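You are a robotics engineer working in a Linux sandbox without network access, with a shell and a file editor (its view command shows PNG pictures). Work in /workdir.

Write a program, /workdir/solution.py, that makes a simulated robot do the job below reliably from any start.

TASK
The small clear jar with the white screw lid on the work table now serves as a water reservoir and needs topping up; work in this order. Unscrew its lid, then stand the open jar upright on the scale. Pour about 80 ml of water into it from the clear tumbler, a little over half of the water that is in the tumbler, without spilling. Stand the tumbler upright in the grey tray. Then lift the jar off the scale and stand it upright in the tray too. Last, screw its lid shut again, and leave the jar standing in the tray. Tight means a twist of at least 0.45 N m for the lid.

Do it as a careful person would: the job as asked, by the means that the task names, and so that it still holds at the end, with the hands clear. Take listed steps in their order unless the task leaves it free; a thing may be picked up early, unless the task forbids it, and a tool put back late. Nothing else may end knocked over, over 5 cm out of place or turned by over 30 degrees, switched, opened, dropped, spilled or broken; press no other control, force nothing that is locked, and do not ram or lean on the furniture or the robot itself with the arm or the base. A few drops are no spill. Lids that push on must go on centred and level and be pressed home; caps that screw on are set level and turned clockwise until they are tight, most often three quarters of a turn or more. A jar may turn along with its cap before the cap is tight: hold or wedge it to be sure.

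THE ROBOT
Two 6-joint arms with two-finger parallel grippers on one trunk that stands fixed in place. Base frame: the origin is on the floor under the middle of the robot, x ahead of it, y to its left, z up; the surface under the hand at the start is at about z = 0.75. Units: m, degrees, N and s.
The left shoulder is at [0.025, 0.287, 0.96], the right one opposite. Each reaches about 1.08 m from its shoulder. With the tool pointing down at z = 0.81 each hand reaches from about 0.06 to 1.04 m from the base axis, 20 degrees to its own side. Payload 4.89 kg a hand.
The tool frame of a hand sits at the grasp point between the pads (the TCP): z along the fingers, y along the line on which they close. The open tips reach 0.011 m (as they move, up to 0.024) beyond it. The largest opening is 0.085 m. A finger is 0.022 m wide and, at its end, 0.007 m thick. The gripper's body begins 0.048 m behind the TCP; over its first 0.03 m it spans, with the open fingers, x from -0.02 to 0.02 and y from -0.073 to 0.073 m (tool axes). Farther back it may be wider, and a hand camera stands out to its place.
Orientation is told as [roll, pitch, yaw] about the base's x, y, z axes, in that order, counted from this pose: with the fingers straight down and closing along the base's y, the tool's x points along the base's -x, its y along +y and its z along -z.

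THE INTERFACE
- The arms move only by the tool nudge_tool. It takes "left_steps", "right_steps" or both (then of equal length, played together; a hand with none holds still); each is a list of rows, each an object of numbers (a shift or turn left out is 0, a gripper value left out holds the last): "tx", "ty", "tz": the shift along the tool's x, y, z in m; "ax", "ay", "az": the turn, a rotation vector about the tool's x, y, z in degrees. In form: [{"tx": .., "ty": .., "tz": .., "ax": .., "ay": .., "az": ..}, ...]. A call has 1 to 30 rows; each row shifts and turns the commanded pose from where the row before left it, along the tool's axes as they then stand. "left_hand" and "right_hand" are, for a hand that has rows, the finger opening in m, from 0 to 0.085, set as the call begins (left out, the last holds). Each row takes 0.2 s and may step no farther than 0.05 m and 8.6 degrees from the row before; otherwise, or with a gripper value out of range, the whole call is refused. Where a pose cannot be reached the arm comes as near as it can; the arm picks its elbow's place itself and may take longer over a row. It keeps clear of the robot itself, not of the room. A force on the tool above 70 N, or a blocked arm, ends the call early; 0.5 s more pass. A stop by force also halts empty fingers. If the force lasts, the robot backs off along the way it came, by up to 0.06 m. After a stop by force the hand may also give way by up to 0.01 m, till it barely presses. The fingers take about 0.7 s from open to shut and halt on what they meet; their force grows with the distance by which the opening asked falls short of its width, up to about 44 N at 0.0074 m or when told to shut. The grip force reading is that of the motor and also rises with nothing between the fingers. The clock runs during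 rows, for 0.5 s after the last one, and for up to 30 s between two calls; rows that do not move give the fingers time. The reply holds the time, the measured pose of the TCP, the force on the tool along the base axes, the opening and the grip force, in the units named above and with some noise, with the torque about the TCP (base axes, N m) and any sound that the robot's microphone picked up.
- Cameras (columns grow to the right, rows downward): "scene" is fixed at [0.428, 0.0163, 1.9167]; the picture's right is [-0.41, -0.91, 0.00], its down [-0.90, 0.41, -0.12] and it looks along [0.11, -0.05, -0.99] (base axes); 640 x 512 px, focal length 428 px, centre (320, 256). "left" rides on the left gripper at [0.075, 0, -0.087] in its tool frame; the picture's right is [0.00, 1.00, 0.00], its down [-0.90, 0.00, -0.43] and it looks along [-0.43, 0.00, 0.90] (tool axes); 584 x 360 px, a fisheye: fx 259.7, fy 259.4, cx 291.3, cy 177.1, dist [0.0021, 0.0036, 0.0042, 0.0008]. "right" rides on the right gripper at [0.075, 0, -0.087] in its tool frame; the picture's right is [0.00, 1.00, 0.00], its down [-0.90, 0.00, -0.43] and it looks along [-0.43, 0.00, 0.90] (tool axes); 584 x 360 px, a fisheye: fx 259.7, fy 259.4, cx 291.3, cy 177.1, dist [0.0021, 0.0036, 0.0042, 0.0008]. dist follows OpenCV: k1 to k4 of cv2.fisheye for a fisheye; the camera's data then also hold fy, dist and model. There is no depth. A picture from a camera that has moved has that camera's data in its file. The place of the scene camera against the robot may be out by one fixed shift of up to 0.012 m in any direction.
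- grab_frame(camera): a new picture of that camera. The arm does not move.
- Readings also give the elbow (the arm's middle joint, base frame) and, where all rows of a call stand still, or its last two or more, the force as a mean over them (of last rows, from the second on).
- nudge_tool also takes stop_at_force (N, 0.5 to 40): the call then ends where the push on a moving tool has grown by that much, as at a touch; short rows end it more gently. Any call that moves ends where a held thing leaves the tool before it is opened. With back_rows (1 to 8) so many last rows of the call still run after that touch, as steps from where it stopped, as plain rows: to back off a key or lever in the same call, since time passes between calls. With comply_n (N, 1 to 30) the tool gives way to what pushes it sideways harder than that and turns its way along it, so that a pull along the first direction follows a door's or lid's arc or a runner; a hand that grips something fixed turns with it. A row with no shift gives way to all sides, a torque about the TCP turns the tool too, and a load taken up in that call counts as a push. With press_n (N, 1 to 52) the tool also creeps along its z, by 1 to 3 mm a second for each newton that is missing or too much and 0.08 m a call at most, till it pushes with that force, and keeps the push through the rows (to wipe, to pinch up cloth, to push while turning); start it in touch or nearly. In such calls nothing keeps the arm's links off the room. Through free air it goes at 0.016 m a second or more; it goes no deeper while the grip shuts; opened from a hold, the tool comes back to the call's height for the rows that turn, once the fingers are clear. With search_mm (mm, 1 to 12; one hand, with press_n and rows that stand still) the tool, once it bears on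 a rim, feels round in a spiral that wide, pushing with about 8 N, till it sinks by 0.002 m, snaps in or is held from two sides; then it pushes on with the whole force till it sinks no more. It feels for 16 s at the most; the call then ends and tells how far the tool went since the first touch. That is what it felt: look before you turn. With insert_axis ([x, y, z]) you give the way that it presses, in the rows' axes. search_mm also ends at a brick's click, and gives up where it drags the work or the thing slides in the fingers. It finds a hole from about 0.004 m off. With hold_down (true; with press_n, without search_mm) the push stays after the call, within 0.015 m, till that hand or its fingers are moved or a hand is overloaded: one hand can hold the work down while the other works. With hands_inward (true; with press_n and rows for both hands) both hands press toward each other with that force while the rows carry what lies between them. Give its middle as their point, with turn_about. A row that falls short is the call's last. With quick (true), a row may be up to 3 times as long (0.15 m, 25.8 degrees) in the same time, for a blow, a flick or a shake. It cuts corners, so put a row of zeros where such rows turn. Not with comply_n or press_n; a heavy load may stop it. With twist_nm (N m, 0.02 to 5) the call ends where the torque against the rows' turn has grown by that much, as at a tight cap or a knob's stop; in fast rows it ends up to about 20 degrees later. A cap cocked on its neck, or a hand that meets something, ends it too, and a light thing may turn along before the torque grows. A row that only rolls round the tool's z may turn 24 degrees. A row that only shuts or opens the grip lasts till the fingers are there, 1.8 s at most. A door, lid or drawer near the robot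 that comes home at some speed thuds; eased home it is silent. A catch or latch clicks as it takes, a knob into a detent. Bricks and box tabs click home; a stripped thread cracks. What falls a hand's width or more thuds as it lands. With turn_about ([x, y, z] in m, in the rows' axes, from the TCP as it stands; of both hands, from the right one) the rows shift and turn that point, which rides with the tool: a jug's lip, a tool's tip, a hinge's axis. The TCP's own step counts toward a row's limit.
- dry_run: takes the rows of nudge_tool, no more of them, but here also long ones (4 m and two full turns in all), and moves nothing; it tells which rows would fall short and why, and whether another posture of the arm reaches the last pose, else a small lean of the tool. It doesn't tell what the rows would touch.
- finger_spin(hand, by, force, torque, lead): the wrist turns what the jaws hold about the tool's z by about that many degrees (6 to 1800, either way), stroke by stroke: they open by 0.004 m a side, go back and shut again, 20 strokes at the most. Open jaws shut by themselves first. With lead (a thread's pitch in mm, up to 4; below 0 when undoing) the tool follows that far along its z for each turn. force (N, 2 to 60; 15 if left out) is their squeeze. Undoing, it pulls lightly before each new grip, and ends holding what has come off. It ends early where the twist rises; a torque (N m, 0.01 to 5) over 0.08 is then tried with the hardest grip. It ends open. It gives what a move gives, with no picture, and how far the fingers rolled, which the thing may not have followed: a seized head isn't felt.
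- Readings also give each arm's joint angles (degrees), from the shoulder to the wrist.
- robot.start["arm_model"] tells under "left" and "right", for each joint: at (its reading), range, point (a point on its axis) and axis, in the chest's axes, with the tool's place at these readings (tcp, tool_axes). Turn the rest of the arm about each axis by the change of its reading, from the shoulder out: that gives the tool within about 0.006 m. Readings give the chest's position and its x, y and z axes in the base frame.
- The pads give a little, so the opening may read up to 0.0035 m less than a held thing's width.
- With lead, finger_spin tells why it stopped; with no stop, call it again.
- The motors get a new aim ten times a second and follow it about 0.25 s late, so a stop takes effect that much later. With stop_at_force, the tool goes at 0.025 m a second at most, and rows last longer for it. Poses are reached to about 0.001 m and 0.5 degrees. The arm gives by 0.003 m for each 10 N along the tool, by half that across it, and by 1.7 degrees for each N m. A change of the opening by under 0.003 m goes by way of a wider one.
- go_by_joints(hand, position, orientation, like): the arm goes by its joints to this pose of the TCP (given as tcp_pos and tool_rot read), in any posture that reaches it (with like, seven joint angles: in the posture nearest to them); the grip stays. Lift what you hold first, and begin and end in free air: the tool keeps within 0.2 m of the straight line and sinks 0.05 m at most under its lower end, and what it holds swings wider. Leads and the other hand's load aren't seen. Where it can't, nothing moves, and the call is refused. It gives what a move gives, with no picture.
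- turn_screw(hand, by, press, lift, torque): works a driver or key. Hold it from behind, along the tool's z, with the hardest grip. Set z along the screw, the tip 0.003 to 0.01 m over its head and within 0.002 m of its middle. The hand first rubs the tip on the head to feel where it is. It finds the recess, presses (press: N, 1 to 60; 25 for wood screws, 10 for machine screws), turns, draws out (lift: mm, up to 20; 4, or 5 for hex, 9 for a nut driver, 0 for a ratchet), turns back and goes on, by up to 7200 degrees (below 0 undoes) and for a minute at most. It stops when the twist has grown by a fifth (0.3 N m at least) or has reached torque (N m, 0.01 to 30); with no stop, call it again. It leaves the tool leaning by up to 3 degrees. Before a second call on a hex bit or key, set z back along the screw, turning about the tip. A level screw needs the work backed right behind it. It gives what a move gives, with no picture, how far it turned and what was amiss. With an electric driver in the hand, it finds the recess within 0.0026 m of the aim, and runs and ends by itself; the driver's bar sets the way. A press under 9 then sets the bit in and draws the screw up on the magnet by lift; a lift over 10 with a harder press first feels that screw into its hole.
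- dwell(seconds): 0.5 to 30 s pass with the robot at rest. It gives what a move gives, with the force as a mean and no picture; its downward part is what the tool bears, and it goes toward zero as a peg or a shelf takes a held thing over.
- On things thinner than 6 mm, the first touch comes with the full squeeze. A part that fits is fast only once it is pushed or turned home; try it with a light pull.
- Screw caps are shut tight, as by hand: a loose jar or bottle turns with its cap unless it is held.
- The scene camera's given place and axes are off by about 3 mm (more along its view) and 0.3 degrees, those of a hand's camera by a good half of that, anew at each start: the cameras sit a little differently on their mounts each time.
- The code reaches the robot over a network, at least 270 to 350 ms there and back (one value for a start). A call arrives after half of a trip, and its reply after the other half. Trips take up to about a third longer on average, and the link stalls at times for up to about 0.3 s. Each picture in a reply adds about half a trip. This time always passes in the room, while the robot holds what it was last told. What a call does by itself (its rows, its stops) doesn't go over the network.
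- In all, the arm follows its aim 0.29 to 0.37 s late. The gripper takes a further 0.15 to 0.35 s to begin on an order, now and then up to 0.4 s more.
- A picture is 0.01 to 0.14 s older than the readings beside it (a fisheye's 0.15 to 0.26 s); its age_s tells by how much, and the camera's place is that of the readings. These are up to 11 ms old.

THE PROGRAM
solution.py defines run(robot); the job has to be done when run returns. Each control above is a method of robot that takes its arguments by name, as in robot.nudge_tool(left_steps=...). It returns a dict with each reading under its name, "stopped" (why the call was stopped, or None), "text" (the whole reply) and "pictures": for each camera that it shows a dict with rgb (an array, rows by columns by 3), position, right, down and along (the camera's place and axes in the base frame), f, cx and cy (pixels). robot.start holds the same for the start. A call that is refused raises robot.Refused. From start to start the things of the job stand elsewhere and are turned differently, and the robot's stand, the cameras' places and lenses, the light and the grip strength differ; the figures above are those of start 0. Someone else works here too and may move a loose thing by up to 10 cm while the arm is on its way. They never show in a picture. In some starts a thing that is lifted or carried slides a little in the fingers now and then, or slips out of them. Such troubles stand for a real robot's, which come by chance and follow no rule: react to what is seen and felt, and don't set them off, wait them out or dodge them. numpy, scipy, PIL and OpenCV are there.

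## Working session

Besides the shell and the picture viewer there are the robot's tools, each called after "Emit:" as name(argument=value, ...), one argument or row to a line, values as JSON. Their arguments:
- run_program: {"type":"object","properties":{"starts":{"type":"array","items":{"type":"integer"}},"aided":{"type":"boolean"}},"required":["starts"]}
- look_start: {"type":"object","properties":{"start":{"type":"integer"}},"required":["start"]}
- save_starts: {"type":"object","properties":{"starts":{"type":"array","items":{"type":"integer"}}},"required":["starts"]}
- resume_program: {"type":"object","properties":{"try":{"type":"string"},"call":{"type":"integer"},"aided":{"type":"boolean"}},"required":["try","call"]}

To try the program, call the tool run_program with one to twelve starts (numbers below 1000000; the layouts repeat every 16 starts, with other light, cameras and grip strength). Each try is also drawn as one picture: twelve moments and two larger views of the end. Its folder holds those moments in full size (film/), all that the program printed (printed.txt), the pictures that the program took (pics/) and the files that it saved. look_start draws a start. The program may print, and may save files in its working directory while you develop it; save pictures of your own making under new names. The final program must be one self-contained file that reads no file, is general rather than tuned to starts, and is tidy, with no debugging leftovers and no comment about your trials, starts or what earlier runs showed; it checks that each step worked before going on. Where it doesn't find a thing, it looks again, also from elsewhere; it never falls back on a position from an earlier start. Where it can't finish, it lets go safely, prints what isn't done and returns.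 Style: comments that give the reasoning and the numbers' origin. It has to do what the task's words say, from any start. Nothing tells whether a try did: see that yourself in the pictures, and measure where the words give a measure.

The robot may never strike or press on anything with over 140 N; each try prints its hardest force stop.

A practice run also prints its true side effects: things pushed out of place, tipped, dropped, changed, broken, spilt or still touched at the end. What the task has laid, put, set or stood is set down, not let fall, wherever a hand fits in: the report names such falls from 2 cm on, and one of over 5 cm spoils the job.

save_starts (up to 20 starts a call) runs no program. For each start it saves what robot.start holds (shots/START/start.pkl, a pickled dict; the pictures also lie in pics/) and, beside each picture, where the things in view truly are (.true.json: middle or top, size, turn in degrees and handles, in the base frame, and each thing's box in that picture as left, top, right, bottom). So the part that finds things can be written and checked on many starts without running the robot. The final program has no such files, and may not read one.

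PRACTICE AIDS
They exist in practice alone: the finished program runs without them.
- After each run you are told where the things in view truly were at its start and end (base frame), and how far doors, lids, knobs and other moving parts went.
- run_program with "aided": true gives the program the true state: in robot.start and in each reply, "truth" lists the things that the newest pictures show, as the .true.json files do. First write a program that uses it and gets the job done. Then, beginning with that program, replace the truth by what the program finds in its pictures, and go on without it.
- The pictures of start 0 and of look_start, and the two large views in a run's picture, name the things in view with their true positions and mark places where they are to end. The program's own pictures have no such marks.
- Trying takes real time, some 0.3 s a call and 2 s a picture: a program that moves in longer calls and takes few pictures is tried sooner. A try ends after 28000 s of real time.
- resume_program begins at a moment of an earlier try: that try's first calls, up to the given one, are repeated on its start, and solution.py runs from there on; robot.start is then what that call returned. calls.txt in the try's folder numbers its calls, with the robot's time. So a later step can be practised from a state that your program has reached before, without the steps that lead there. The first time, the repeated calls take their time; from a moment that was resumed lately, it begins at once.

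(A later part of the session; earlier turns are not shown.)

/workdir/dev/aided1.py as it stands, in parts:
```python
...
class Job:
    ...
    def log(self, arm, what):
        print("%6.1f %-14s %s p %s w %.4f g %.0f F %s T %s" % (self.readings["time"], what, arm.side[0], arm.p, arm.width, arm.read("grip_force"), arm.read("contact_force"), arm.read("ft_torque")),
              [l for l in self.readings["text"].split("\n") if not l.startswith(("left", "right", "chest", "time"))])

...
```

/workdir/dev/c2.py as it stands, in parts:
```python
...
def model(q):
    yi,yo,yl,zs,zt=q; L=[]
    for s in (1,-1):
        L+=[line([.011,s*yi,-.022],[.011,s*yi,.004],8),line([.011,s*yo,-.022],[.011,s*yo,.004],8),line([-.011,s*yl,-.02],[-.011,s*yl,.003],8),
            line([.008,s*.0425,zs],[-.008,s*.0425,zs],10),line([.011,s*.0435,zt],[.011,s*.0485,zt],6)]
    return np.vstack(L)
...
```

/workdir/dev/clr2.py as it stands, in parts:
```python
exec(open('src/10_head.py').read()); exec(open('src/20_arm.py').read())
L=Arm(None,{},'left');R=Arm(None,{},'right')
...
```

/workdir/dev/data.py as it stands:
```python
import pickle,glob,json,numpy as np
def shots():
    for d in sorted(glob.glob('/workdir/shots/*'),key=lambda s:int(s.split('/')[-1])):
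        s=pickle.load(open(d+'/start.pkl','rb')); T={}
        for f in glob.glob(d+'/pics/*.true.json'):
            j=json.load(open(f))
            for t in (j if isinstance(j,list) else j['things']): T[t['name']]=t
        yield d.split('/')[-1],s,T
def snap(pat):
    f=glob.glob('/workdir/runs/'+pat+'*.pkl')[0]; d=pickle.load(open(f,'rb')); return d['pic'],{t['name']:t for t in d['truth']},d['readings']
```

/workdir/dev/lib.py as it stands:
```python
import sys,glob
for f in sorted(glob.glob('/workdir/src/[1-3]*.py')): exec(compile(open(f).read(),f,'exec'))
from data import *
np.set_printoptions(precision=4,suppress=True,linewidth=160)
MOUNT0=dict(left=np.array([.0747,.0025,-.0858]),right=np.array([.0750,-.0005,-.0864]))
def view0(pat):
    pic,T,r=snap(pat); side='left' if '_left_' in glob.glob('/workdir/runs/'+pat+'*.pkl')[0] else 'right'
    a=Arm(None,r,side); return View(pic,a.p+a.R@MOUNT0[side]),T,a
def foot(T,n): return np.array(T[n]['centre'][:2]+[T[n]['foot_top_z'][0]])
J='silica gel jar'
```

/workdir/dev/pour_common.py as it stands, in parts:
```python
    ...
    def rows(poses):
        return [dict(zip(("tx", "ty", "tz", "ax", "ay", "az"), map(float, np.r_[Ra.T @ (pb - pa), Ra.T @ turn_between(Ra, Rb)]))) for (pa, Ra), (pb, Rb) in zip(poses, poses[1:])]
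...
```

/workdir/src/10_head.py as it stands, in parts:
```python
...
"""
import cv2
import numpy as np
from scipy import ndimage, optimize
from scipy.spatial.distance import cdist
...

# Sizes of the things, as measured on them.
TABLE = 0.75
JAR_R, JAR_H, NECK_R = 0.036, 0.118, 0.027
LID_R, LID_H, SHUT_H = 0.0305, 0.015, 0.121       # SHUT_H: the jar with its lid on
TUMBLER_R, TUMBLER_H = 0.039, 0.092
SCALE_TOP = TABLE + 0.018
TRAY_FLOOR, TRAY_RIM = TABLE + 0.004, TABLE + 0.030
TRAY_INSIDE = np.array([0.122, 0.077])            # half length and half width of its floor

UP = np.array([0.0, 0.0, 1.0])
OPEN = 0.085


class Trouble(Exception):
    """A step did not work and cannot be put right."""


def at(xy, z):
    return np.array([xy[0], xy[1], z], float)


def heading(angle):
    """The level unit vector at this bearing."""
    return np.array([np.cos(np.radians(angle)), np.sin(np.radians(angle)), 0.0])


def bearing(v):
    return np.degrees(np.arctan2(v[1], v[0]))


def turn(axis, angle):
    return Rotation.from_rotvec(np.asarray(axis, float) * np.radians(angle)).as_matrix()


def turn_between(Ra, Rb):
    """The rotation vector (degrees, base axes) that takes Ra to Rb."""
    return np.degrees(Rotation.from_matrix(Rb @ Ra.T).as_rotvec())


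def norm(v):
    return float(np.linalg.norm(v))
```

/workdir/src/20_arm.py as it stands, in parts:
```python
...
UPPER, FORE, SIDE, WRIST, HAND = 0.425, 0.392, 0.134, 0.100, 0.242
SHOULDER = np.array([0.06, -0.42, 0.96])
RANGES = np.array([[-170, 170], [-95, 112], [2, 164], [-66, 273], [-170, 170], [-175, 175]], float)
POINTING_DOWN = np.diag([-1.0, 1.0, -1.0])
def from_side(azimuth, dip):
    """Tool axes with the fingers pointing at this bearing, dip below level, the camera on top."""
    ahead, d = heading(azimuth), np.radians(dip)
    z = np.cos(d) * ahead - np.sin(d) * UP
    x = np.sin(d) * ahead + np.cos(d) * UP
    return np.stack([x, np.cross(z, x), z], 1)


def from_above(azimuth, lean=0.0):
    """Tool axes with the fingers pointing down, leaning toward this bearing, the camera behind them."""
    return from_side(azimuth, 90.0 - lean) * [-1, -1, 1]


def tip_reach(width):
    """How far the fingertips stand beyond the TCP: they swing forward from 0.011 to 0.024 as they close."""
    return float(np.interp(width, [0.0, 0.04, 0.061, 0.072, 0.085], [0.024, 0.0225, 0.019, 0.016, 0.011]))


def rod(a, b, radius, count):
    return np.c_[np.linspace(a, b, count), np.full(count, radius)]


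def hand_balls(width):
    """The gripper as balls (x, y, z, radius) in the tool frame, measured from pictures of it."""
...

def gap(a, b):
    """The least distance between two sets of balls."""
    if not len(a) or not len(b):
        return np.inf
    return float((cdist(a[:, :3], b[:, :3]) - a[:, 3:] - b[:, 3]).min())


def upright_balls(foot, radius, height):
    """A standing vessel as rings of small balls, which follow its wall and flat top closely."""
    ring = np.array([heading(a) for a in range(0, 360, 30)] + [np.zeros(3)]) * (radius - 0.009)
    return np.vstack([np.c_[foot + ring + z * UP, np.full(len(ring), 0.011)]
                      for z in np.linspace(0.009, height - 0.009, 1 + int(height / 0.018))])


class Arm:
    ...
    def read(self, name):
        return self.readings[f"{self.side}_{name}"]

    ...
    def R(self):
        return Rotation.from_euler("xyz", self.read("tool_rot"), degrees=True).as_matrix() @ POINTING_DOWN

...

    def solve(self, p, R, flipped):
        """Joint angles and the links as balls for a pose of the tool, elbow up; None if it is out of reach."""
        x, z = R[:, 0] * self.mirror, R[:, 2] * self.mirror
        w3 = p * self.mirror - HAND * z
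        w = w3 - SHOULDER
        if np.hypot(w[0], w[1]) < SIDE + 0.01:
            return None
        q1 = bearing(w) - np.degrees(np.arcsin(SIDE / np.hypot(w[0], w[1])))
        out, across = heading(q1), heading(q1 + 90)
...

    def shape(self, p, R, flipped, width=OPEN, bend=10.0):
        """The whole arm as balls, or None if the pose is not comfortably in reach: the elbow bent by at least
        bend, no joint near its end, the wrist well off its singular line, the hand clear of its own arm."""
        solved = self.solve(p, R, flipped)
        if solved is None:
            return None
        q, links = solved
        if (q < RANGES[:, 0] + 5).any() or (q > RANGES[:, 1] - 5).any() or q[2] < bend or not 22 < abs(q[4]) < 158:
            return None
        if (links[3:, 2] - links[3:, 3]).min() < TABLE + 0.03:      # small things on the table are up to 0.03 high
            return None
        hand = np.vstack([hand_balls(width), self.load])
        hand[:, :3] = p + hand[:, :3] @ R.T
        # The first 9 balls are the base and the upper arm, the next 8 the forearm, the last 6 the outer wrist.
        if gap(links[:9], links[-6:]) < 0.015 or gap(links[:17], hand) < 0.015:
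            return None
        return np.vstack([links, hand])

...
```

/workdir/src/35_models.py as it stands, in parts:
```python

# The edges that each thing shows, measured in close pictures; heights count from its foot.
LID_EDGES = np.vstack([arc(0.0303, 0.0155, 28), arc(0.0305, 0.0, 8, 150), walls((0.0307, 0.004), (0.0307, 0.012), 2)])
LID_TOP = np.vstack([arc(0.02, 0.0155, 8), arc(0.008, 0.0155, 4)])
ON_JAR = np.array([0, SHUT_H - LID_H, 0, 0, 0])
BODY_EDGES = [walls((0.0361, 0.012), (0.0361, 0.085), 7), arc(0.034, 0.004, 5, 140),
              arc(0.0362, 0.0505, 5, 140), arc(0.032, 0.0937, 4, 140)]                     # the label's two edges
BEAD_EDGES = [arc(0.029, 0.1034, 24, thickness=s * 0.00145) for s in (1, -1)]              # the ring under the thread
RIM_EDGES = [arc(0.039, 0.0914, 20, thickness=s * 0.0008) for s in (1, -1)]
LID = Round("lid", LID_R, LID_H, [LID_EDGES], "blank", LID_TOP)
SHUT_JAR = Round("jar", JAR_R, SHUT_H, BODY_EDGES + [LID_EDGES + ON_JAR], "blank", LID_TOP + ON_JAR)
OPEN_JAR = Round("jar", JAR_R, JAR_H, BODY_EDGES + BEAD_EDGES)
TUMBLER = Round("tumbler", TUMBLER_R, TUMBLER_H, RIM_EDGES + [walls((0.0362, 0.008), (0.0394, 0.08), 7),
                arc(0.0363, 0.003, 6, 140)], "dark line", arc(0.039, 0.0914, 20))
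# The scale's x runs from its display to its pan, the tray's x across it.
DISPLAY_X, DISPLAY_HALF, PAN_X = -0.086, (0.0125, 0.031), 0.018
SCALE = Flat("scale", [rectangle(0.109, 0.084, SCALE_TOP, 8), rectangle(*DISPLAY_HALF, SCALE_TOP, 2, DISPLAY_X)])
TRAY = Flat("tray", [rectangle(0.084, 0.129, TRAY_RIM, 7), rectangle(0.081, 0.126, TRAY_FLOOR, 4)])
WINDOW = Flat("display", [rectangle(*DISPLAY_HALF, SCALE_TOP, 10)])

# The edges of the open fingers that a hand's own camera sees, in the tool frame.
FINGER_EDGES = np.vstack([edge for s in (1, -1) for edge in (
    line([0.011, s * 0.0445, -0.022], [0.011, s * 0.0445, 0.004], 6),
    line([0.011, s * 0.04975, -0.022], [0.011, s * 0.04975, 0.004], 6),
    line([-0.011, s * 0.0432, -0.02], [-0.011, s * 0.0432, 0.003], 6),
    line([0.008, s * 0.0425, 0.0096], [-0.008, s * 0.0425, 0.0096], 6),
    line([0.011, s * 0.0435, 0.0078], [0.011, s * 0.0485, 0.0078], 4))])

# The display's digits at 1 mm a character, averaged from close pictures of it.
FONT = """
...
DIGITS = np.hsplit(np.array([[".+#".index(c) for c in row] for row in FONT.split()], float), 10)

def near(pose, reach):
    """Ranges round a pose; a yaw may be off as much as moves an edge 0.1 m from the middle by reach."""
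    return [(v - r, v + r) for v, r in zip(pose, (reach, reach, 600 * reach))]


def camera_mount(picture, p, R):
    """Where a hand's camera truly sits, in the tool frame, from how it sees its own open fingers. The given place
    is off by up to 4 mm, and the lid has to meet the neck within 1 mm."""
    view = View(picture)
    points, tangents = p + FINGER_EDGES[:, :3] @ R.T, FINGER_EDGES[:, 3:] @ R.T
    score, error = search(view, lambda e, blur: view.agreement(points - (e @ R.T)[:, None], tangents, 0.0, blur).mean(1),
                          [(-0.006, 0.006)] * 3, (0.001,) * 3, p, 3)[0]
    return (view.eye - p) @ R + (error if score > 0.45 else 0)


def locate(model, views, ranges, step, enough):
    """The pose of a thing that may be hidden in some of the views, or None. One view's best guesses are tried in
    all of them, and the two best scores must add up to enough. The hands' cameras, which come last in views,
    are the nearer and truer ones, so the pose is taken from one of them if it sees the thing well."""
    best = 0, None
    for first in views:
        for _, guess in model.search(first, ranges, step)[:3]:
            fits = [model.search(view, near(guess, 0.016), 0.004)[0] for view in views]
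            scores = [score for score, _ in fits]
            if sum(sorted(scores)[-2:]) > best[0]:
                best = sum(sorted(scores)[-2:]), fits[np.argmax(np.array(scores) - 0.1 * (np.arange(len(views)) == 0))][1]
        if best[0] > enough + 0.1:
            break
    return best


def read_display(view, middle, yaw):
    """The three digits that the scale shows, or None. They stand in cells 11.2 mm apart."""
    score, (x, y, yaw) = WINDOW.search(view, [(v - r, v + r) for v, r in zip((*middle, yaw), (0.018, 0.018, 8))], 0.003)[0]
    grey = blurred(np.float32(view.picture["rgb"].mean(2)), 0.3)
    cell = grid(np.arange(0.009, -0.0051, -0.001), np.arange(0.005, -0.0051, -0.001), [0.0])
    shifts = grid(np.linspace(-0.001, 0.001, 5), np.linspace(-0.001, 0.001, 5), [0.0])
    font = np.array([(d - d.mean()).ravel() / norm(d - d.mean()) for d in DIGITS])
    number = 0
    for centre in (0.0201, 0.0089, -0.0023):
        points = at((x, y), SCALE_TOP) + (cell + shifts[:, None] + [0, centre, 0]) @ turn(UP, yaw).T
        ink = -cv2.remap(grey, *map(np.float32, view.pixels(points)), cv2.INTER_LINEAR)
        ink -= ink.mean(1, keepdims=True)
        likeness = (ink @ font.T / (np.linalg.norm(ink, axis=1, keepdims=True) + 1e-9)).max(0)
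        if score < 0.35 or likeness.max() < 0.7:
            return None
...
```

```bash
cd /workdir; cat > src/30_sight.py <<'E'


# ----------------------------------------------------------------------------------------------------------------
# Sight. The things are clear or white on a white table, so they are found by their outlines: a model's edges are
# projected into the picture, and the pose wins at which the picture has edges that run the same way.
# ----------------------------------------------------------------------------------------------------------------

def blurred(image, sigma):
    return cv2.GaussianBlur(image, (0, 0), sigma)


class View:
    """A picture with its camera, and maps of its edges and tones."""

    def __init__(self, picture, eye=None):
        self.picture = picture
        self.axes = np.array([picture[k] for k in ("right", "down", "along")], float)
        self.eye = np.array(picture["position"] if eye is None else eye, float)
        # On a log scale an edge counts the same in light and in shade; the 30 keeps the grain of dark parts down.
        image = blurred(np.log(picture["rgb"].astype(np.float32) + 30), 0.7)
        grey = image.mean(2)
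        table = grey > np.percentile(grey, 90) - 0.3
        gx, gy = (cv2.Sobel(image, cv2.CV_32F, a, 1 - a) / 8 for a in (1, 0))
        energy = (gx * gx + gy * gy).sum(2)
        floor = 3 * np.median(energy[table]) + 2e-5
        # The direction is kept as a doubled angle, so that light-on-dark and dark-on-light count alike. Each edge
        # is scaled to the strongest one next to it, so that a faint one counts as much as a bold one, and to the
        # slope that is left after a wide blur, which puts down soft shadows.
        soft = (blurred(gx, 4.0) ** 2 + blurred(gy, 4.0) ** 2).sum(2)
        scale = cv2.dilate(energy, np.ones((5, 5))) + floor + 3 * soft
        # Tones count from the table's: lid and table are alike, and the tray is 0.35 to 0.55 darker.
        tint = image - np.median(image[table], 0)
        pale = np.clip((0.3 - np.ptp(tint, axis=2)) / 0.1, 0, 1) * np.clip((tint.mean(2) + 0.8) / 0.2, 0, 1)
        dark_line = cv2.morphologyEx(grey, cv2.MORPH_BLACKHAT, np.ones((9, 9)))
        self.maps = {"edges": np.dstack([(gx * gx - gy * gy).sum(2), 2 * (gx * gy).sum(2)]) / scale[..., None],
                     "blank": pale / (1 + energy / (floor + 5e-4)),
                     "grey": np.clip(2 - np.abs(tint.mean(2) + 0.45) / 0.17, 0.5, 1),
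                     "dark line": cv2.dilate(np.clip(dark_line / 0.15, 0, 1), np.ones((3, 3)))}
        self.softened = {}

    def pixels(self, points):
        """Column and row of points in the base frame, counted from the middle of the first pixel."""
        c = self.picture
        x, y, z = np.moveaxis((points - self.eye) @ self.axes.T, -1, 0)
        if c.get("model") == "fisheye":
            r = np.hypot(x, y) + 1e-9
            angle = np.minimum(np.arctan2(r, z), 1.5)
            gain = angle * np.polyval(np.r_[c["dist"][::-1], 1], angle * angle) / r
        else:
            gain = 1 / z
        return c["cx"] - 0.5 + c["f"] * gain * x, c["cy"] - 0.5 + c.get("fy", c["f"]) * gain * y

    def sample(self, name, u, v, blur):
        if (name, blur) not in self.softened:
            self.softened[name, blur] = blurred(np.float32(self.maps[name]), blur)
        return cv2.remap(self.softened[name, blur], np.float32(u), np.float32(v), cv2.INTER_LINEAR)

    def tone(self, name, points, blur):
        return self.sample(name, *self.pixels(points), blur if blur > 1 else 0.4)

    def agreement(self, points, tangents, thickness, blur):
        """For each model point, about -1 to 1: how well an edge in the picture runs along its tangent. A point in
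        the middle of a rod looks for the edge at the rod's side."""
        u, v = self.pixels(points)
        u2, v2 = self.pixels(points + 0.001 * tangents)
        length = np.hypot(u2 - u, v2 - v) + 1e-9
        nx, ny = (v2 - v) / length, (u - u2) / length
        aside = thickness * self.picture["f"] / np.linalg.norm(points - self.eye, axis=-1)
        edges = self.sample("edges", u + aside * nx, v + aside * ny, blur) * np.hypot(1, blur / 1.1)
        return edges[..., 0] * (nx * nx - ny * ny) + edges[..., 1] * 2 * nx * ny


def grid(*ticks):
    return np.stack(np.meshgrid(*ticks, indexing="ij"), -1).reshape(-1, len(ticks))


def near(pose, reach):
    """Ranges round a place, and round a yaw as far as moves an edge 0.1 m from the middle by reach."""
    return [(v - r, v + r) for v, r in zip(pose, (reach, reach, 600 * reach))]


def climb(score, start, steps, halvings):
    """Go uphill from start over a star of neighbours, halving the steps at each top. Gives the score and the top."""
    star = grid(*[[0, -1, 1]] * len(start)) * steps
    for _ in range(halvings):
        for _ in range(8):
            scores = score(start + star)
            start = start + star[scores.argmax()]
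            if scores.argmax() == 0:
                break
        star = star / 2
    return float(scores.max()), start


def search(view, score, ranges, steps, middle, keep=8):
    """Try a grid of poses, climb from its best peaks, and give them as (score, pose), the best first.
    score(poses, blur) rates poses; the blur is matched to the grid's step as it looks at the point middle, so
    that no peak falls through."""
    ticks = [np.arange(low, high + step / 2, step) for (low, high), step in zip(ranges, steps)]
    poses = grid(*ticks)
    pixels_a_step = steps[0] * view.picture["f"] / norm(middle - view.eye)
    blur = float(np.clip(np.round(0.9 * pixels_a_step) / 2, 0.8, 4.0))
    coarse = np.concatenate([score(part, blur) for part in np.array_split(poses, 1 + len(poses) // 2000)])
    cube = coarse.reshape([len(t) for t in ticks])
    peaks = np.flatnonzero(cube == ndimage.maximum_filter(cube, 3))
    found = []
    for pose in poses[peaks[np.argsort(-coarse[peaks])[:keep]]]:
        _, pose = climb(lambda p: score(p, blur), pose, np.array(steps) / 2, 2)
        found.append(climb(lambda p: score(p, 0.8), pose, np.array(steps) / 4, 4))
    return sorted(found, key=lambda f: -f[0])


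def arc(radius, height, count, span=360.0, thickness=0.0):
    """Part of a level circle on a vessel, its middle facing the camera.
    Rows: radius, height, angle, side (0 here), thickness."""
    angles = np.radians(span) * ((np.arange(count) + 0.5) / count - 0.5)
    return np.array([[radius, height, a, 0, thickness] for a in angles])


def walls(low, high, count):
    """The two silhouette lines of a vessel (side 1 and -1), between two (radius, height)."""
    return np.array([[r, h, 0, side, 0] for r, h in np.linspace(low, high, count) for side in (1, -1)])


class Round:
    """The looks of a round thing: its size, its edges, and places at which it shows a certain tone. A score of
    sure lies between what it gets in a close picture (0.3 to 0.5) and what anything else gets."""

    def __init__(self, radius, height, sure, edges, tone=None, tone_at=np.zeros((0, 5))):
        self.radius, self.height, self.sure = radius, height, sure
        self.rows, self.count, self.tone = np.vstack(edges + [tone_at]), sum(map(len, edges)), tone

    def rate(self, view, feet, blur, axes=UP):
        """How well it fits the picture, for many places of its foot."""
        radius, height, angle, side, thickness = self.rows.T
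        axes = np.broadcast_to(axes, feet.shape)
        toward = view.eye - feet
        toward -= axes * (toward * axes).sum(1, keepdims=True)
        distance = np.linalg.norm(toward, axis=1, keepdims=True) + 1e-9
        u, w, axes = (toward / distance)[:, None], np.cross(axes, toward / distance)[:, None], axes[:, None]
        angle = (angle + side * np.arccos(np.minimum(radius / distance, 1)))[..., None]
        points = feet[:, None] + radius[:, None] * (np.cos(angle) * u + np.sin(angle) * w) + height[:, None] * axes
        tangents = np.where(side[:, None] == 0, np.cos(angle) * w - np.sin(angle) * u, axes)
        n = self.count
        score = view.agreement(points[:, :n], tangents[:, :n], thickness[:n], blur).mean(1)
        return score * view.tone(self.tone, points[:, n:], blur).mean(1) if self.tone else score

    def search(self, view, ranges, step, floor):
        """Where it stands upright; a pose is (x, y), and floor(poses) tells the height of what it stands on."""
        return search(view, lambda xy, blur: self.rate(view, np.c_[xy, floor(xy)], blur),
                      ranges, (step, step), at(np.mean(ranges, 1), TABLE + self.height / 2))

    def search_held(self, view, foot, axis, p, R):
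        """Where it is in a hand at (p, R), near the given foot and axis. Between two flat pads it can only slide
        along the tool's x and z and swivel about its y. Gives the score, the foot and the axis."""
        def placed(poses):
            swivel = Rotation.from_rotvec(np.radians(poses[:, 2:]) * R[:, 1])
            return p + swivel.apply(foot - p) + poses[:, :2] @ R.T[::2], swivel.apply(axis)

        def rate(poses, blur):
            feet, axes = placed(poses)
            return self.rate(view, feet, blur, axes)
        fits = (search(view, rate, [(-0.002, 0.002), (-0.002, 0.002), (-2, 2)], (0.001, 0.001, 2.0), p, 1)[0],
                search(view, rate, [(-0.02, 0.02), (-0.02, 0.02), (-24, 24)], (0.002, 0.002, 4.0), p, 4)[0])
        # It is taken to have slid only if that fits clearly better.
        score, pose = fits[fits[1][0] > fits[0][0] + 0.04]
        return score, *(v[0] for v in placed(pose[None]))


def line(a, b, count):
    """Points on a straight edge. Rows: the point and its tangent."""
    a, b = np.array(a, float), np.array(b, float)
    return np.c_[np.linspace(a, b, count), np.tile((b - a) / norm(b - a), (count, 1))]


def rectangle(half, z, count, x=0.0):
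    """The four sides of a level rectangle, without its rounded corners."""
    a, b = 0.8 * np.array(half)
    return np.vstack([side for s in (1, -1) for side in (line([x + s * half[0], -b, z], [x + s * half[0], b, z], count),
                                                         line([x - a, s * half[1], z], [x + a, s * half[1], z], count))])


class Flat:
    """The looks of a low thing with straight edges, whose pose is (x, y, yaw)."""

    def __init__(self, edges, tone=None, tone_at=np.zeros((0, 6))):
        self.rows, self.count, self.tone = np.vstack(edges + [tone_at]), sum(map(len, edges)), tone

    def rate(self, view, poses, blur):
        c, s = np.cos(np.radians(poses[:, 2:])), np.sin(np.radians(poses[:, 2:]))
        points, tangents = (np.stack([c * x - s * y, s * x + c * y, z + 0 * c], -1)
                            for x, y, z in (self.rows.T[:3], self.rows.T[3:]))
        points[..., :2] += poses[:, None, :2]
        n = self.count
        score = view.agreement(points[:, :n], tangents[:, :n], 0.0, blur).mean(1)
        return score * view.tone(self.tone, points[:, n:], blur).mean(1) if self.tone else score

    def search(self, view, ranges, step):
        return search(view, lambda poses, blur: self.rate(view, poses, blur), ranges, (step, step, 600 * step),
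                      at(np.mean(ranges, 1), TABLE))
E
python - <<'E'
s=open('src/35_models.py').read()
font=s[s.index("# The display's digits"):s.index("def near(")]
fingers=s[s.index("# The edges of the open fingers"):s.index("# The display's digits")]
open('src/35_models.py','w').write('''

# The edges that each thing shows, measured in close pictures; heights count from its foot.
LID_EDGES = np.vstack([arc(0.0303, 0.0155, 28), arc(0.0305, 0.0, 8, 150), walls((0.0307, 0.004), (0.0307, 0.012), 2)])
LID_TOP = np.vstack([arc(0.02, 0.0155, 8), arc(0.008, 0.0155, 4)])
ON_JAR = np.array([0, LID_SHUT, 0, 0, 0])
BODY_EDGES = [walls((0.0361, 0.012), (0.0361, 0.085), 7), arc(0.034, 0.004, 5, 140),
              arc(0.0362, 0.0505, 5, 140), arc(0.032, 0.0937, 4, 140)]                     # the label's two edges
BEAD_EDGES = [arc(0.029, 0.1034, 24, thickness=s * 0.00145) for s in (1, -1)]              # the ring under the thread
RIM_EDGES = [arc(TUMBLER_R, 0.0914, 20, thickness=s * 0.0008) for s in (1, -1)]
GLASS_EDGES = [walls((0.0362, 0.008), (0.0394, 0.08), 7), arc(0.0363, 0.003, 6, 140)]
LID = Round(LID_R, LID_H, 0.2, [LID_EDGES], "blank", LID_TOP)
SHUT_JAR = Round(JAR_R, LID_SHUT + LID_H, 0.18, BODY_EDGES + [LID_EDGES + ON_JAR], "blank", LID_TOP + ON_JAR)
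OPEN_JAR = Round(JAR_R, JAR_H, 0.25, BODY_EDGES + BEAD_EDGES)
TUMBLER = Round(TUMBLER_R, TUMBLER_H, 0.18, RIM_EDGES + GLASS_EDGES, "dark line", arc(TUMBLER_R, 0.0914, 20))
DISPLAY = Flat([rectangle(DISPLAY_HALF, SCALE_TOP, 10)])
SCALE = Flat([rectangle(SCALE_HALF, SCALE_TOP, 8), rectangle(DISPLAY_HALF, SCALE_TOP, 2, DISPLAY_X)])
TRAY = Flat([rectangle(TRAY_HALF, TRAY_RIM, 7), rectangle(TRAY_HALF - 0.003, TRAY_FLOOR, 4)],
            "grey", rectangle(TRAY_HALF / 2, TRAY_FLOOR, 3))

'''+fingers+font+'''def camera_mount(picture, p, R):
    """Where a hand's camera truly sits, in the tool frame, from how it sees its own open fingers. The given place
    is off by up to 4 mm, and the lid has to meet the neck within about 1 mm."""
    view = View(picture)
    points, tangents = p + FINGER_EDGES[:, :3] @ R.T, FINGER_EDGES[:, 3:] @ R.T

    def rate(errors, blur):
        return view.agreement(points - (errors @ R.T)[:, None], tangents, 0.0, blur).mean(1)
    score, error = search(view, rate, [(-0.006, 0.006)] * 3, (0.001,) * 3, p, 3)[0]
    return (view.eye - p) @ R + (error if score > 0.45 else 0)


def locate(find, views, ranges, step, enough, allowed):
    """The pose of a thing that may be hidden in some of the views, or None. find is its model's search. One view's
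    best guesses are tried in all of them, and the two best scores must add up to enough. The scene camera, which
    comes first, is up to 0.016 off, so a hand's camera gives the pose if it sees the thing nearly as well."""
    for first in views:
        found = []
        for guess in [pose for _, pose in find(first, ranges, step) if allowed(pose)][:3]:
            scores, poses = zip(*[find(view, near(guess, 0.016), 0.004)[0] for view in views])
            found.append((sum(sorted(scores)[-2:]), poses[np.argmax((scores[0] - 0.1,) + scores[1:])]))
        score, pose = max(found, key=lambda f: f[0], default=(0, None))
        if score > enough:
            return pose
    return None


def bare_spots(views, spots):
    """Those spots round which some view shows nothing but table, out to 0.06."""
    disc = np.array([r * heading(a) for r in (0.012, 0.024, 0.036, 0.048, 0.06) for a in range(0, 360, 10)])
    points = np.c_[spots, np.full(len(spots), TABLE)][:, None] + disc
    blank = np.max([view.tone("blank", points, 0.8) for view in views], 0)
    return spots[np.percentile(blank, 2, axis=1) > 0.6]


def read_display(view, pose):
    """The three digits in the display that lies near this pose, or None. Their cells are 11.2 mm apart."""
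    score, (x, y, yaw) = DISPLAY.search(view, near(pose, 0.018), 0.003)[0]
    grey = np.float32(view.picture["rgb"].mean(2))
    cell = grid(np.linspace(0.009, -0.005, 15), np.linspace(0.005, -0.005, 11), [0.0])
    shifts = grid(np.linspace(-0.001, 0.001, 5), np.linspace(-0.001, 0.001, 5), [0.0])
    font = np.array([(d - d.mean()).ravel() / norm(d - d.mean()) for d in DIGITS])
    number = 0
    for middle in (0.0201, 0.0089, -0.0023):
        points = at((x, y), SCALE_TOP) + (cell + shifts[:, None] + [0, middle, 0]) @ turn(UP, yaw).T
        ink = -cv2.remap(grey, *map(np.float32, view.pixels(points)), cv2.INTER_LINEAR)
        ink -= ink.mean(1, keepdims=True)
        likeness = (ink @ font.T / (np.linalg.norm(ink, axis=1, keepdims=True) + 1e-9)).max(0)
        if score < 0.35 or likeness.max() < 0.7:      # a display scores about 0.7, and the right digit over 0.8
            return None
        number = 10 * number + int(likeness.argmax())
    return number
''')
h=open('src/10_head.py').read()
a=h.index("# Sizes of the things"); b=h.index("UP = np")
h=h[:a]+'''# Sizes of the things, as measured on them.
TABLE = 0.75
JAR_R, JAR_H, NECK_R = 0.036, 0.118, 0.0275
LID_R, LID_H, PITCH = 0.0305, 0.015, 0.0035
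LID_SHUT, LID_LOOSE = 0.106, 0.109                # the lid's lower edge over the jar's foot: tight, and laid on
TUMBLER_R, TUMBLER_H = 0.039, 0.092
SCALE_HALF, SCALE_TOP = np.array([0.109, 0.084]), TABLE + 0.018      # its x runs from the display to the pan
DISPLAY_HALF, DISPLAY_X, PAN_X = (0.0125, 0.031), -0.086, 0.018
TRAY_HALF = np.array([0.084, 0.129])              # to the outside of its rim; the floor is 0.007 less all round
TRAY_FLOOR, TRAY_RIM = TABLE + 0.004, TABLE + 0.030

'''+h[b:]
h=h.replace("from scipy import ndimage, optimize","from scipy import ndimage")
open('src/10_head.py','w').write(h)
E
cd dev; cat > e8.py <<'E'
from lib import *
from functools import partial
import time
ims=[]
for n,s,T in shots():
    if int(n)%2!=int(sys.argv[1]): continue
    V=[View(s['pictures'][c]) for c in('scene','left','right')]
    t=T['print tray']; tp=np.r_[t['top'][:2],(t['yaw']+180)%180-90]
    sc=[TRAY.search(v,near(tp,.016),.004)[0][0] for v in V]
    fa=max(sum(sorted(TRAY.search(v,near([.72+dx,y,90],.016),.004)[0][0] for v in V)[-2:]) for dx in(0,.05) for y in (.02,.07,.12))
    G=grid(np.arange(.38,.63,.02),np.arange(-.26,.35,.02)); B=bare_spots(V,G)
    print(n,np.round(sc,2),'%.2f false %.2f'%(sum(sorted(sc)[-2:]),fa),len(B),len(G),flush=True)
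    im=s['pictures']['scene']['rgb'][...,::-1].copy()
    for u,w in zip(*V[0].pixels(np.c_[B,0*B[:,0]+TABLE])): cv2.circle(im,(int(u),int(w)),1,(0,0,255),-1)
    ims.append(im)
cv2.imwrite('m%s.png'%sys.argv[1],cv2.resize(np.vstack([np.hstack(ims[i:i+4]) for i in range(0,12,4)]),None,fx=.75,fy=.75,interpolation=cv2.INTER_AREA))
E
export OMP_NUM_THREADS=1; python e8.py 0 > o0.txt & python e8.py 1 > o1.txt; wait; cat o0.txt o1.txt | sort -n
```

```text
0 [0.51 0.51 0.35] 1.03 false 0.36 231 403
1 [0.51 0.37 0.21] 0.88 false 0.38 177 403
2 [0.46 0.55 0.31] 1.01 false 0.38 167 403
3 [0.42 0.55 0.18] 0.97 false 0.35 199 403
4 [0.54 0.46 0.19] 1.01 false 0.35 141 403
5 [0.43 0.49 0.19] 0.92 false 0.36 175 403
6 [0.6  0.56 0.21] 1.16 false 0.49 199 403
7 [0.29 0.53 0.41] 0.93 false 0.32 242 403
8 [0.46 0.49 0.11] 0.95 false 0.35 195 403
9 [0.52 0.37 0.2 ] 0.89 false 0.32 149 403
10 [0.5  0.53 0.12] 1.03 false 0.41 168 403
11 [0.48 0.54 0.16] 1.02 false 0.40 219 403
12 [0.48 0.54 0.39] 1.01 false 0.42 209 403
13 [0.46 0.38 0.12] 0.84 false 0.40 132 403
14 [0.51 0.5  0.2 ] 1.01 false 0.40 214 403
15 [0.5  0.53 0.14] 1.03 false 0.38 176 403
16 [0.51 0.52 0.25] 1.02 false 0.53 210 403
17 [0.49 0.52 0.21] 1.01 false 0.38 178 403
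18 [0.5  0.57 0.47] 1.07 false 0.53 163 403
19 [0.35 0.48 0.44] 0.93 false 0.35 179 403
20 [0.57 0.48 0.15] 1.05 false 0.36 135 403
21 [0.48 0.54 0.18] 1.02 false 0.40 184 403
22 [0.51 0.52 0.34] 1.03 false 0.32 197 403
23 [0.45 0.54 0.21] 0.99 false 0.32 239 403
24 [0.47 0.51 0.15] 0.98 false 0.37 201 403
25 [0.56 0.34 0.21] 0.90 false 0.25 149 403
26 [0.53 0.49 0.11] 1.02 false 0.38 167 403
27 [0.48 0.55 0.21] 1.03 false 0.39 207 403
28 [0.53 0.52 0.22] 1.05 false 0.31 214 403
29 [0.49 0.52 0.14] 1.01 false 0.38 152 403
30 [0.47 0.55 0.2 ] 1.01 false 0.33 206 403
31 [0.4  0.55 0.25] 0.95 false 0.35 161 403
```

View /workdir/dev/m0.png

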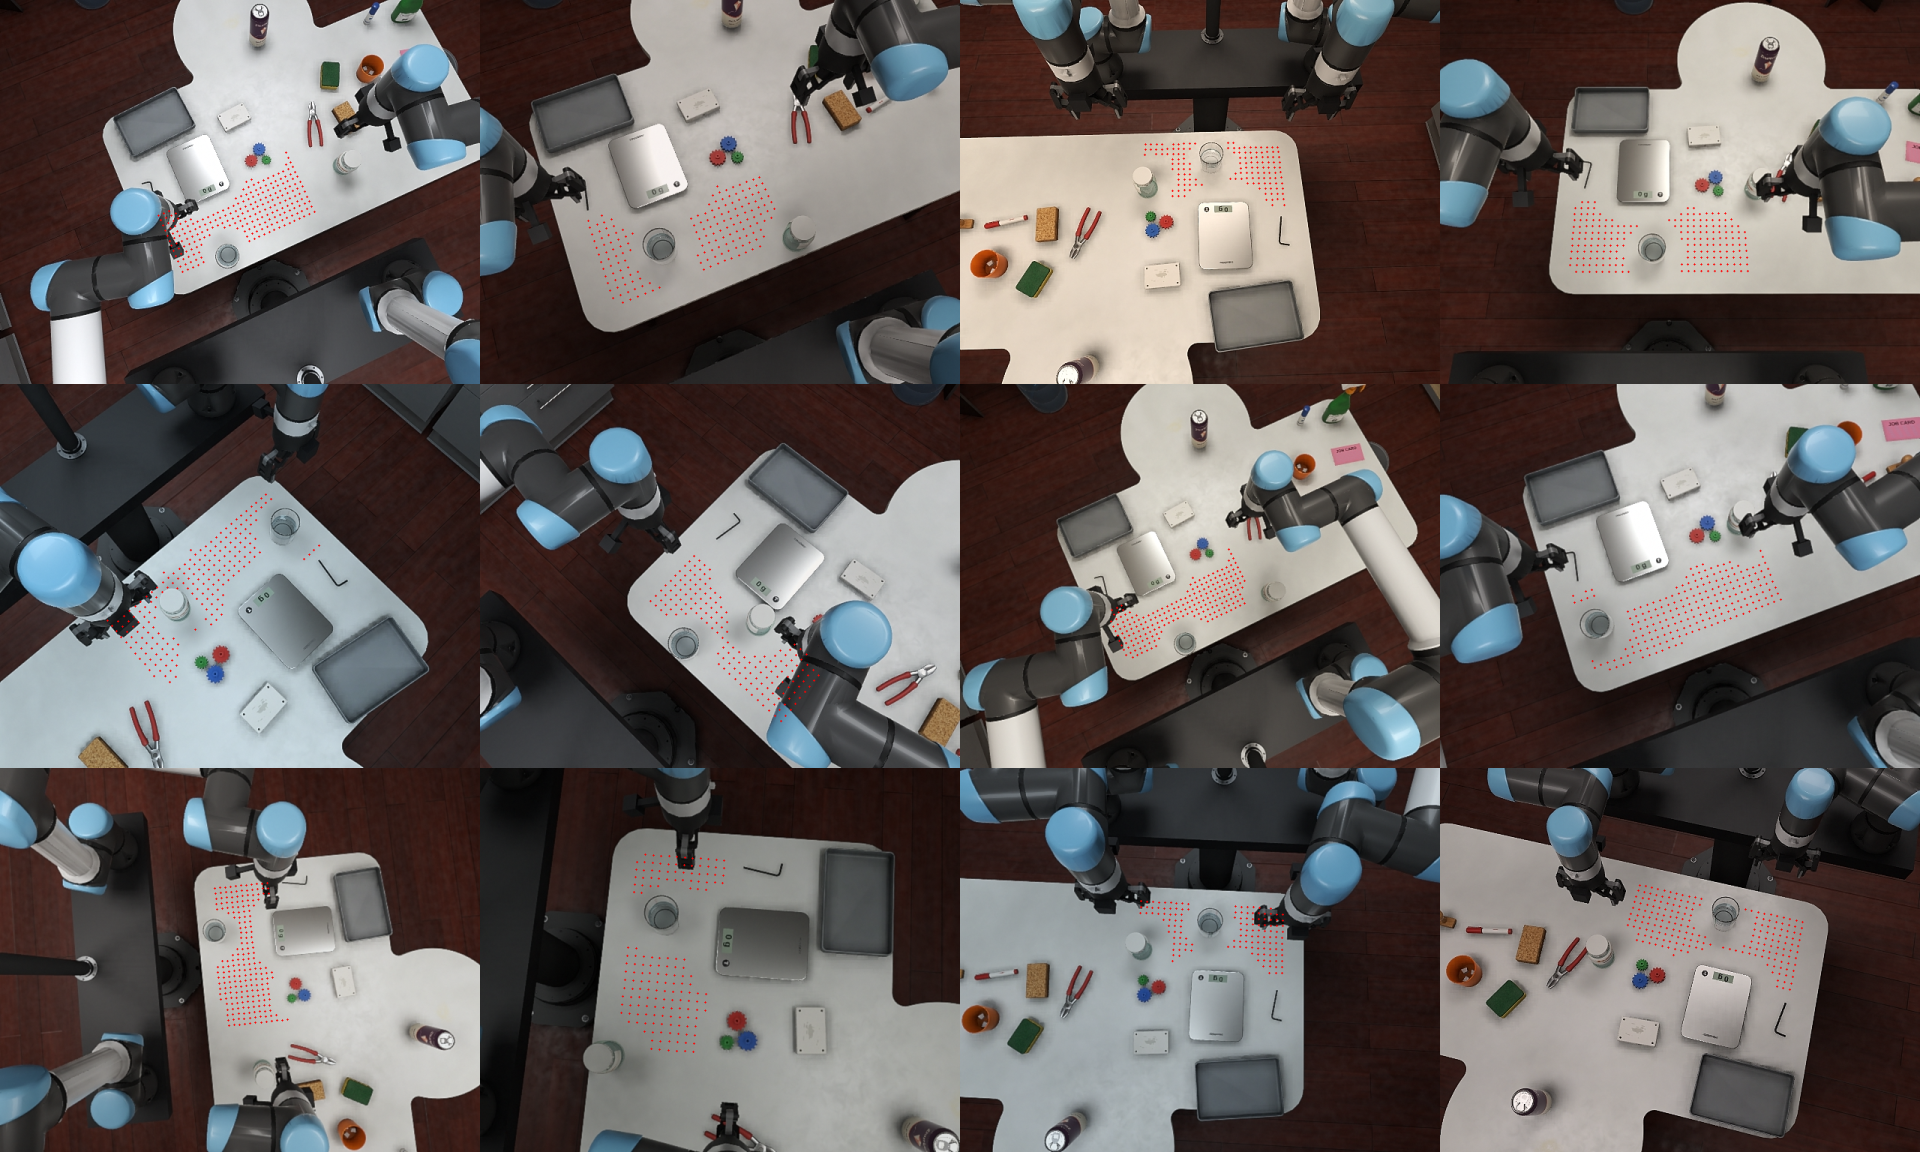

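```bash
cd /workdir; python - <<'E'
s=open('src/20_arm.py').read()
a=s.index("def gap(a, b):")
s=s[:a]+'''def upright_balls(radius, height):
    """A vessel with its foot at the origin as rings of small balls, which follow its wall and flat ends closely."""
    ring = np.array([heading(a) for a in range(0, 360, 30)] + [np.zeros(3)]) * (radius - 0.007)
    return np.vstack([np.c_[ring + z * UP, np.full(len(ring), 0.008)]
                      for z in np.linspace(0.008, height - 0.008, 1 + int(height / 0.016))])


def placed(balls, p, R=np.eye(3), margin=0.0):
    return np.c_[p + balls[:, :3] @ R.T, balls[:, 3] + margin]


def gap(a, b):
    """The least distance between two sets of balls."""
    return float((cdist(a[:, :3], b[:, :3]) - a[:, 3:] - b[:, 3]).min())


# A path is a function from 0..1 to a pose of the tool (p, R).

def straight(pa, Ra, pb, Rb):
    spin = turn_between(Ra, Rb)
    return lambda s: (pa + s * (pb - pa), turn(spin, s) @ Ra)


def pieces(path, step, spin):
    """Into how many equal pieces a path must be cut for none to shift by over step or turn by over spin."""
    poses = [path(s) for s in np.linspace(0, 1, 21)]
    return int(np.ceil(20 * max(max(norm(pb - pa) / step, norm(turn_between(Ra, Rb)) / spin)
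                                for (pa, Ra), (pb, Rb) in zip(poses, poses[1:])) - 1e-3))


def rows_through(poses):
    return [dict(zip(("tx", "ty", "tz", "ax", "ay", "az"),
                     map(float, np.r_[Ra.T @ (pb - pa), Ra.T @ turn_between(Ra, Rb)])))
            for (pa, Ra), (pb, Rb) in zip(poses, poses[1:])]


class Arm:
    """One arm: its readings, its kinematics and its moves."""

    def __init__(self, robot, readings, side):
        self.robot, self.readings, self.side = robot, readings, side
        self.mirror = np.array([1.0, 1.0 if side == "right" else -1.0, 1.0])
        self.mount = None                         # its camera's place in the tool frame
        self.held = None

    def read(self, name):
        return self.readings[f"{self.side}_{name}"]

    @property
    def p(self):
        return np.array(self.read("tcp_pos"))

    @property
    def R(self):
        return Rotation.from_euler("xyz", self.read("tool_rot"), degrees=True).as_matrix() @ POINTING_DOWN

    @property
    def width(self):
        return self.read("width")

    @property
    def twist(self):
        """The torque that resists a clockwise turn about the vertical."""
        return self.read("ft_torque")[2]

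    @property
    def flipped(self):
        """With the wrist flipped the forearm lies above a level hand, as a grip from the side needs; not flipped,
        a hand that points down reaches 0.2 m farther."""
        return self.read("joint angles")[5] < 0

'''+s[s.index("    def solve(self"):s.index("    def shape(self")]+'''    def shape(self, p, R, width=OPEN, bend=10.0):
        """The whole arm as balls, or None if the pose is not comfortably in reach: the elbow bent by at least
        bend, no joint near its end, the wrist well off its singular line, the hand clear of its own arm."""
        solved = self.solve(p, R, self.flipped)
        if solved is None:
            return None
        q, links = solved
        if (q < RANGES[:, 0] + 5).any() or (q > RANGES[:, 1] - 5).any() or q[2] < bend or not 22 < abs(q[4]) < 158:
            return None
        if (links[3:, 2] - links[3:, 3]).min() < TABLE + CLUTTER:
            return None
        hand = placed(hand_balls(width), p, R)
        # The first 9 balls are the base and the upper arm, the next 8 the forearm, the last 6 the outer wrist.
        if gap(links[:9], links[-6:]) < 0.015 or gap(links[:17], hand) < 0.015:
            return None
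        return np.vstack([links, hand])

    def present_shape(self):
        hand = placed(hand_balls(self.width), self.p, self.R)
        solved = self.solve(self.p, self.R, self.flipped)
        return hand if solved is None else np.vstack([solved[1], hand])

    def swing(self, pa, Ra, pb, Rb, bulge):
        """The path that takes the wrist round the arm's base, so that it never cuts through the part out of reach.
        bulge bends it sideways."""
        spin, base = turn_between(Ra, Rb), SHOULDER * self.mirror
        start, end = (np.array([norm(w[:2]), bearing(w), w[2]])
                      for w in (pa - HAND * Ra[:, 2] - base, pb - HAND * Rb[:, 2] - base))
        aside = bulge * heading(bearing(pb - pa) + 90)

        def path(s):
            r, angle, z = start + s * (end - start)
            R = turn(spin, s) @ Ra
            return base + r * heading(angle) + z * UP + HAND * R[:, 2] + aside * np.sin(np.pi * s), R
        return path

    def screw(self, centre, angle):
        """The path that turns the tool about the upright line through centre, rising as the lid's thread does."""
        p, R = self.p, self.R
        return lambda s: (centre + turn(UP, s * angle) @ (p - centre) + s * angle / 360 * PITCH * UP,
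                          turn(UP, s * angle) @ R)

    def call(self, control, **arguments):
        """Returns why the call was stopped, or None. Fingers that are told to shut close on what has left them."""
        reply = getattr(self.robot, control)(**arguments)
        self.readings.update(reply)
        if self.held and self.width < self.held.width - 0.005:
            raise Slipped(self.held)
        return reply["stopped"]

    def play(self, rows, **options):
        return self.call("nudge_tool", **{f"{self.side}_steps": rows}, **options)

    def follow(self, *paths, step=0.04, spin=7.0, **options):
        """Play paths in rows of at most step and spin, each eased in and out, in as few calls of 30 rows as can be.
        Returns why it stopped, or None."""
        calls = []
        for path in paths:
            full_rows = pieces(path, step, spin)
            parts = int(np.ceil(full_rows / 27))
            for k in range(parts):
                count = int(np.ceil(full_rows / parts)) + 2
                ease = np.minimum(3, np.minimum(np.arange(1, count + 1), np.arange(count, 0, -1)))
                rows = rows_through([path((k + s) / parts) for s in np.r_[0, np.cumsum(ease)] / ease.sum()])
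                if not calls or len(calls[-1]) + len(rows) > 30:
                    calls.append([])
                calls[-1] += rows
        return next(filter(None, (self.play(rows, **options) for rows in calls)), None)

    def move(self, p, R=None, **options):
        return self.follow(straight(self.p, self.R, p, self.R if R is None else R), **options)

    def settle(self, p, R, within=0.001):
        """Correct the small miss that is left after a move. The joints have some play, so a full correction
        would overshoot."""
        for _ in range(4):
            if norm(p - self.p) < within and norm(turn_between(self.R, R)) < 600 * within:
                return
            self.play(rows_through([straight(self.p, self.R, p, R)(s) for s in (0, 0.4, 0.8)]))

    def touch(self, shift, force=3.0, step=0.0012):
        """Creep along shift till the push grows by force, and tell if it did. The stop comes 0.3 s late, which at
        the usual pace is under 2 mm or about 10 N."""
        return self.move(self.p + shift, step=step, stop_at_force=force) is not None

    def grip(self, width):
        self.play([{}], **{f"{self.side}_hand": float(width)})

    def change_posture(self, p, R, flipped):
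        joints = self.solve(p, R, flipped)[0]
        angles = Rotation.from_matrix(R @ POINTING_DOWN).as_euler("xyz", degrees=True)
        self.call("go_by_joints", hand=self.side, position=p.tolist(), orientation=angles.tolist(),
                  like=np.insert(joints, 2, 0.0).tolist())
        if self.flipped != flipped or norm(self.p - p) > 0.02:
            raise Trouble(f"the {self.side} arm did not get into its posture")

    def look(self):
        picture = self.robot.grab_frame(camera=self.side)["pictures"][self.side]
        return View(picture, self.p + self.R @ self.mount)
'''
open('src/20_arm.py','w').write(s)
h=open('src/10_head.py').read()
h=h.replace('''TRAY_FLOOR, TRAY_RIM = TABLE + 0.004, TABLE + 0.030
''','''TRAY_FLOOR, TRAY_RIM = TABLE + 0.004, TABLE + 0.030
CLUTTER = 0.03                                    # the tools and parts that lie about are no higher
''')
h=h.replace('''    """A step did not work and cannot be put right."""
''','''    """A step did not work and cannot be put right."""


class Slipped(Exception):
    """A thing has left the fingers, or hangs in them too badly to go on. The argument is that thing."""
''')
h=h.replace("import cv2\n","from functools import partial\nfrom itertools import product\n\nimport cv2\n")
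open('src/10_head.py','w').write(h)
E
cat > src/40_hands.py <<'E'


# ----------------------------------------------------------------------------------------------------------------
# Handling: finding, taking, carrying and setting down
# ----------------------------------------------------------------------------------------------------------------

CARRY = TABLE + CLUTTER + 0.008       # the height of a carried thing's foot: over the clutter and the tray's rim
BACK = 0.07                           # this far back, the fingertips are 0.025 short of a vessel
WORK_AREA = [(0.31, 1.06), (-0.55, 0.42)]         # the part of the table that the hands reach


class Thing:
    """A round thing: how a hand takes it, and what is known of its place. It either stands on its foot or sits in
    the hand."""

    def __init__(self, name, model, arm, width):
        self.name, self.model, self.arm, self.width = name, model, arm, width
        self.foot = None                          # where it stands or last stood
        self.seat = None                          # its foot and axis in the tool frame, while it is held

    def place(self):
        """Its foot and axis."""
        if self.arm.held is not self:
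            return self.foot, UP
        return self.arm.p + self.arm.R @ self.seat[0], self.arm.R @ self.seat[1]

    def balls(self, foot, axis, margin=0.0):
        return placed(upright_balls(self.model.radius, self.model.height), foot, upright(axis).T, margin)

    def carried_to(self, foot, R):
        """The pose of the hand, with axes as near to R as can be, that has the held thing upright at foot."""
        R = upright(R @ self.seat[1]) @ R
        return foot - R @ self.seat[0], R


class Vessel(Thing):
    """It is taken from the side, height over its foot, with the hand dipped so that its body clears the table."""
    flipped = True

    def __init__(self, name, model, arm, width, height, short, dip):
        super().__init__(name, model, arm, width)
        self.height, self.short, self.dip = height, short, dip

    def grips(self):
        return [from_side(azimuth, self.dip) for azimuth in range(-120, 125, 5)]

    def grip_point(self, foot, R):
        """The TCP stops short of the axis, because the pads swing forward as they close."""
        return foot + self.height * UP - self.short * heading(bearing(R[:, 2]))

    def approach(self, R):
        back = -BACK * heading(bearing(R[:, 2]))
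        return [back + 0.12 * UP, back, np.zeros(3)]


class Lid(Thing):
    """It is taken from above; where the arm is at its full stretch, the hand leans away from the robot."""
    flipped = False
    AZIMUTHS, LEANS = range(-115, 65, 5), (0, 15, 25, 35)

    def grips(self, lean=0):
        return [from_above(azimuth, lean) for azimuth in self.AZIMUTHS]

    def grip_point(self, foot, R):
        """The lowest corner of the fingertips, 0.011 off their middle, ends 2.5 mm over the lid's lower edge."""
        return foot + (0.0025 - tip_reach(self.width) * R[2, 2] + 0.011 * abs(R[2, 0])) * UP

    def approach(self, R):
        return [0.1 * UP, 0.03 * UP, np.zeros(3)]


class Hands:
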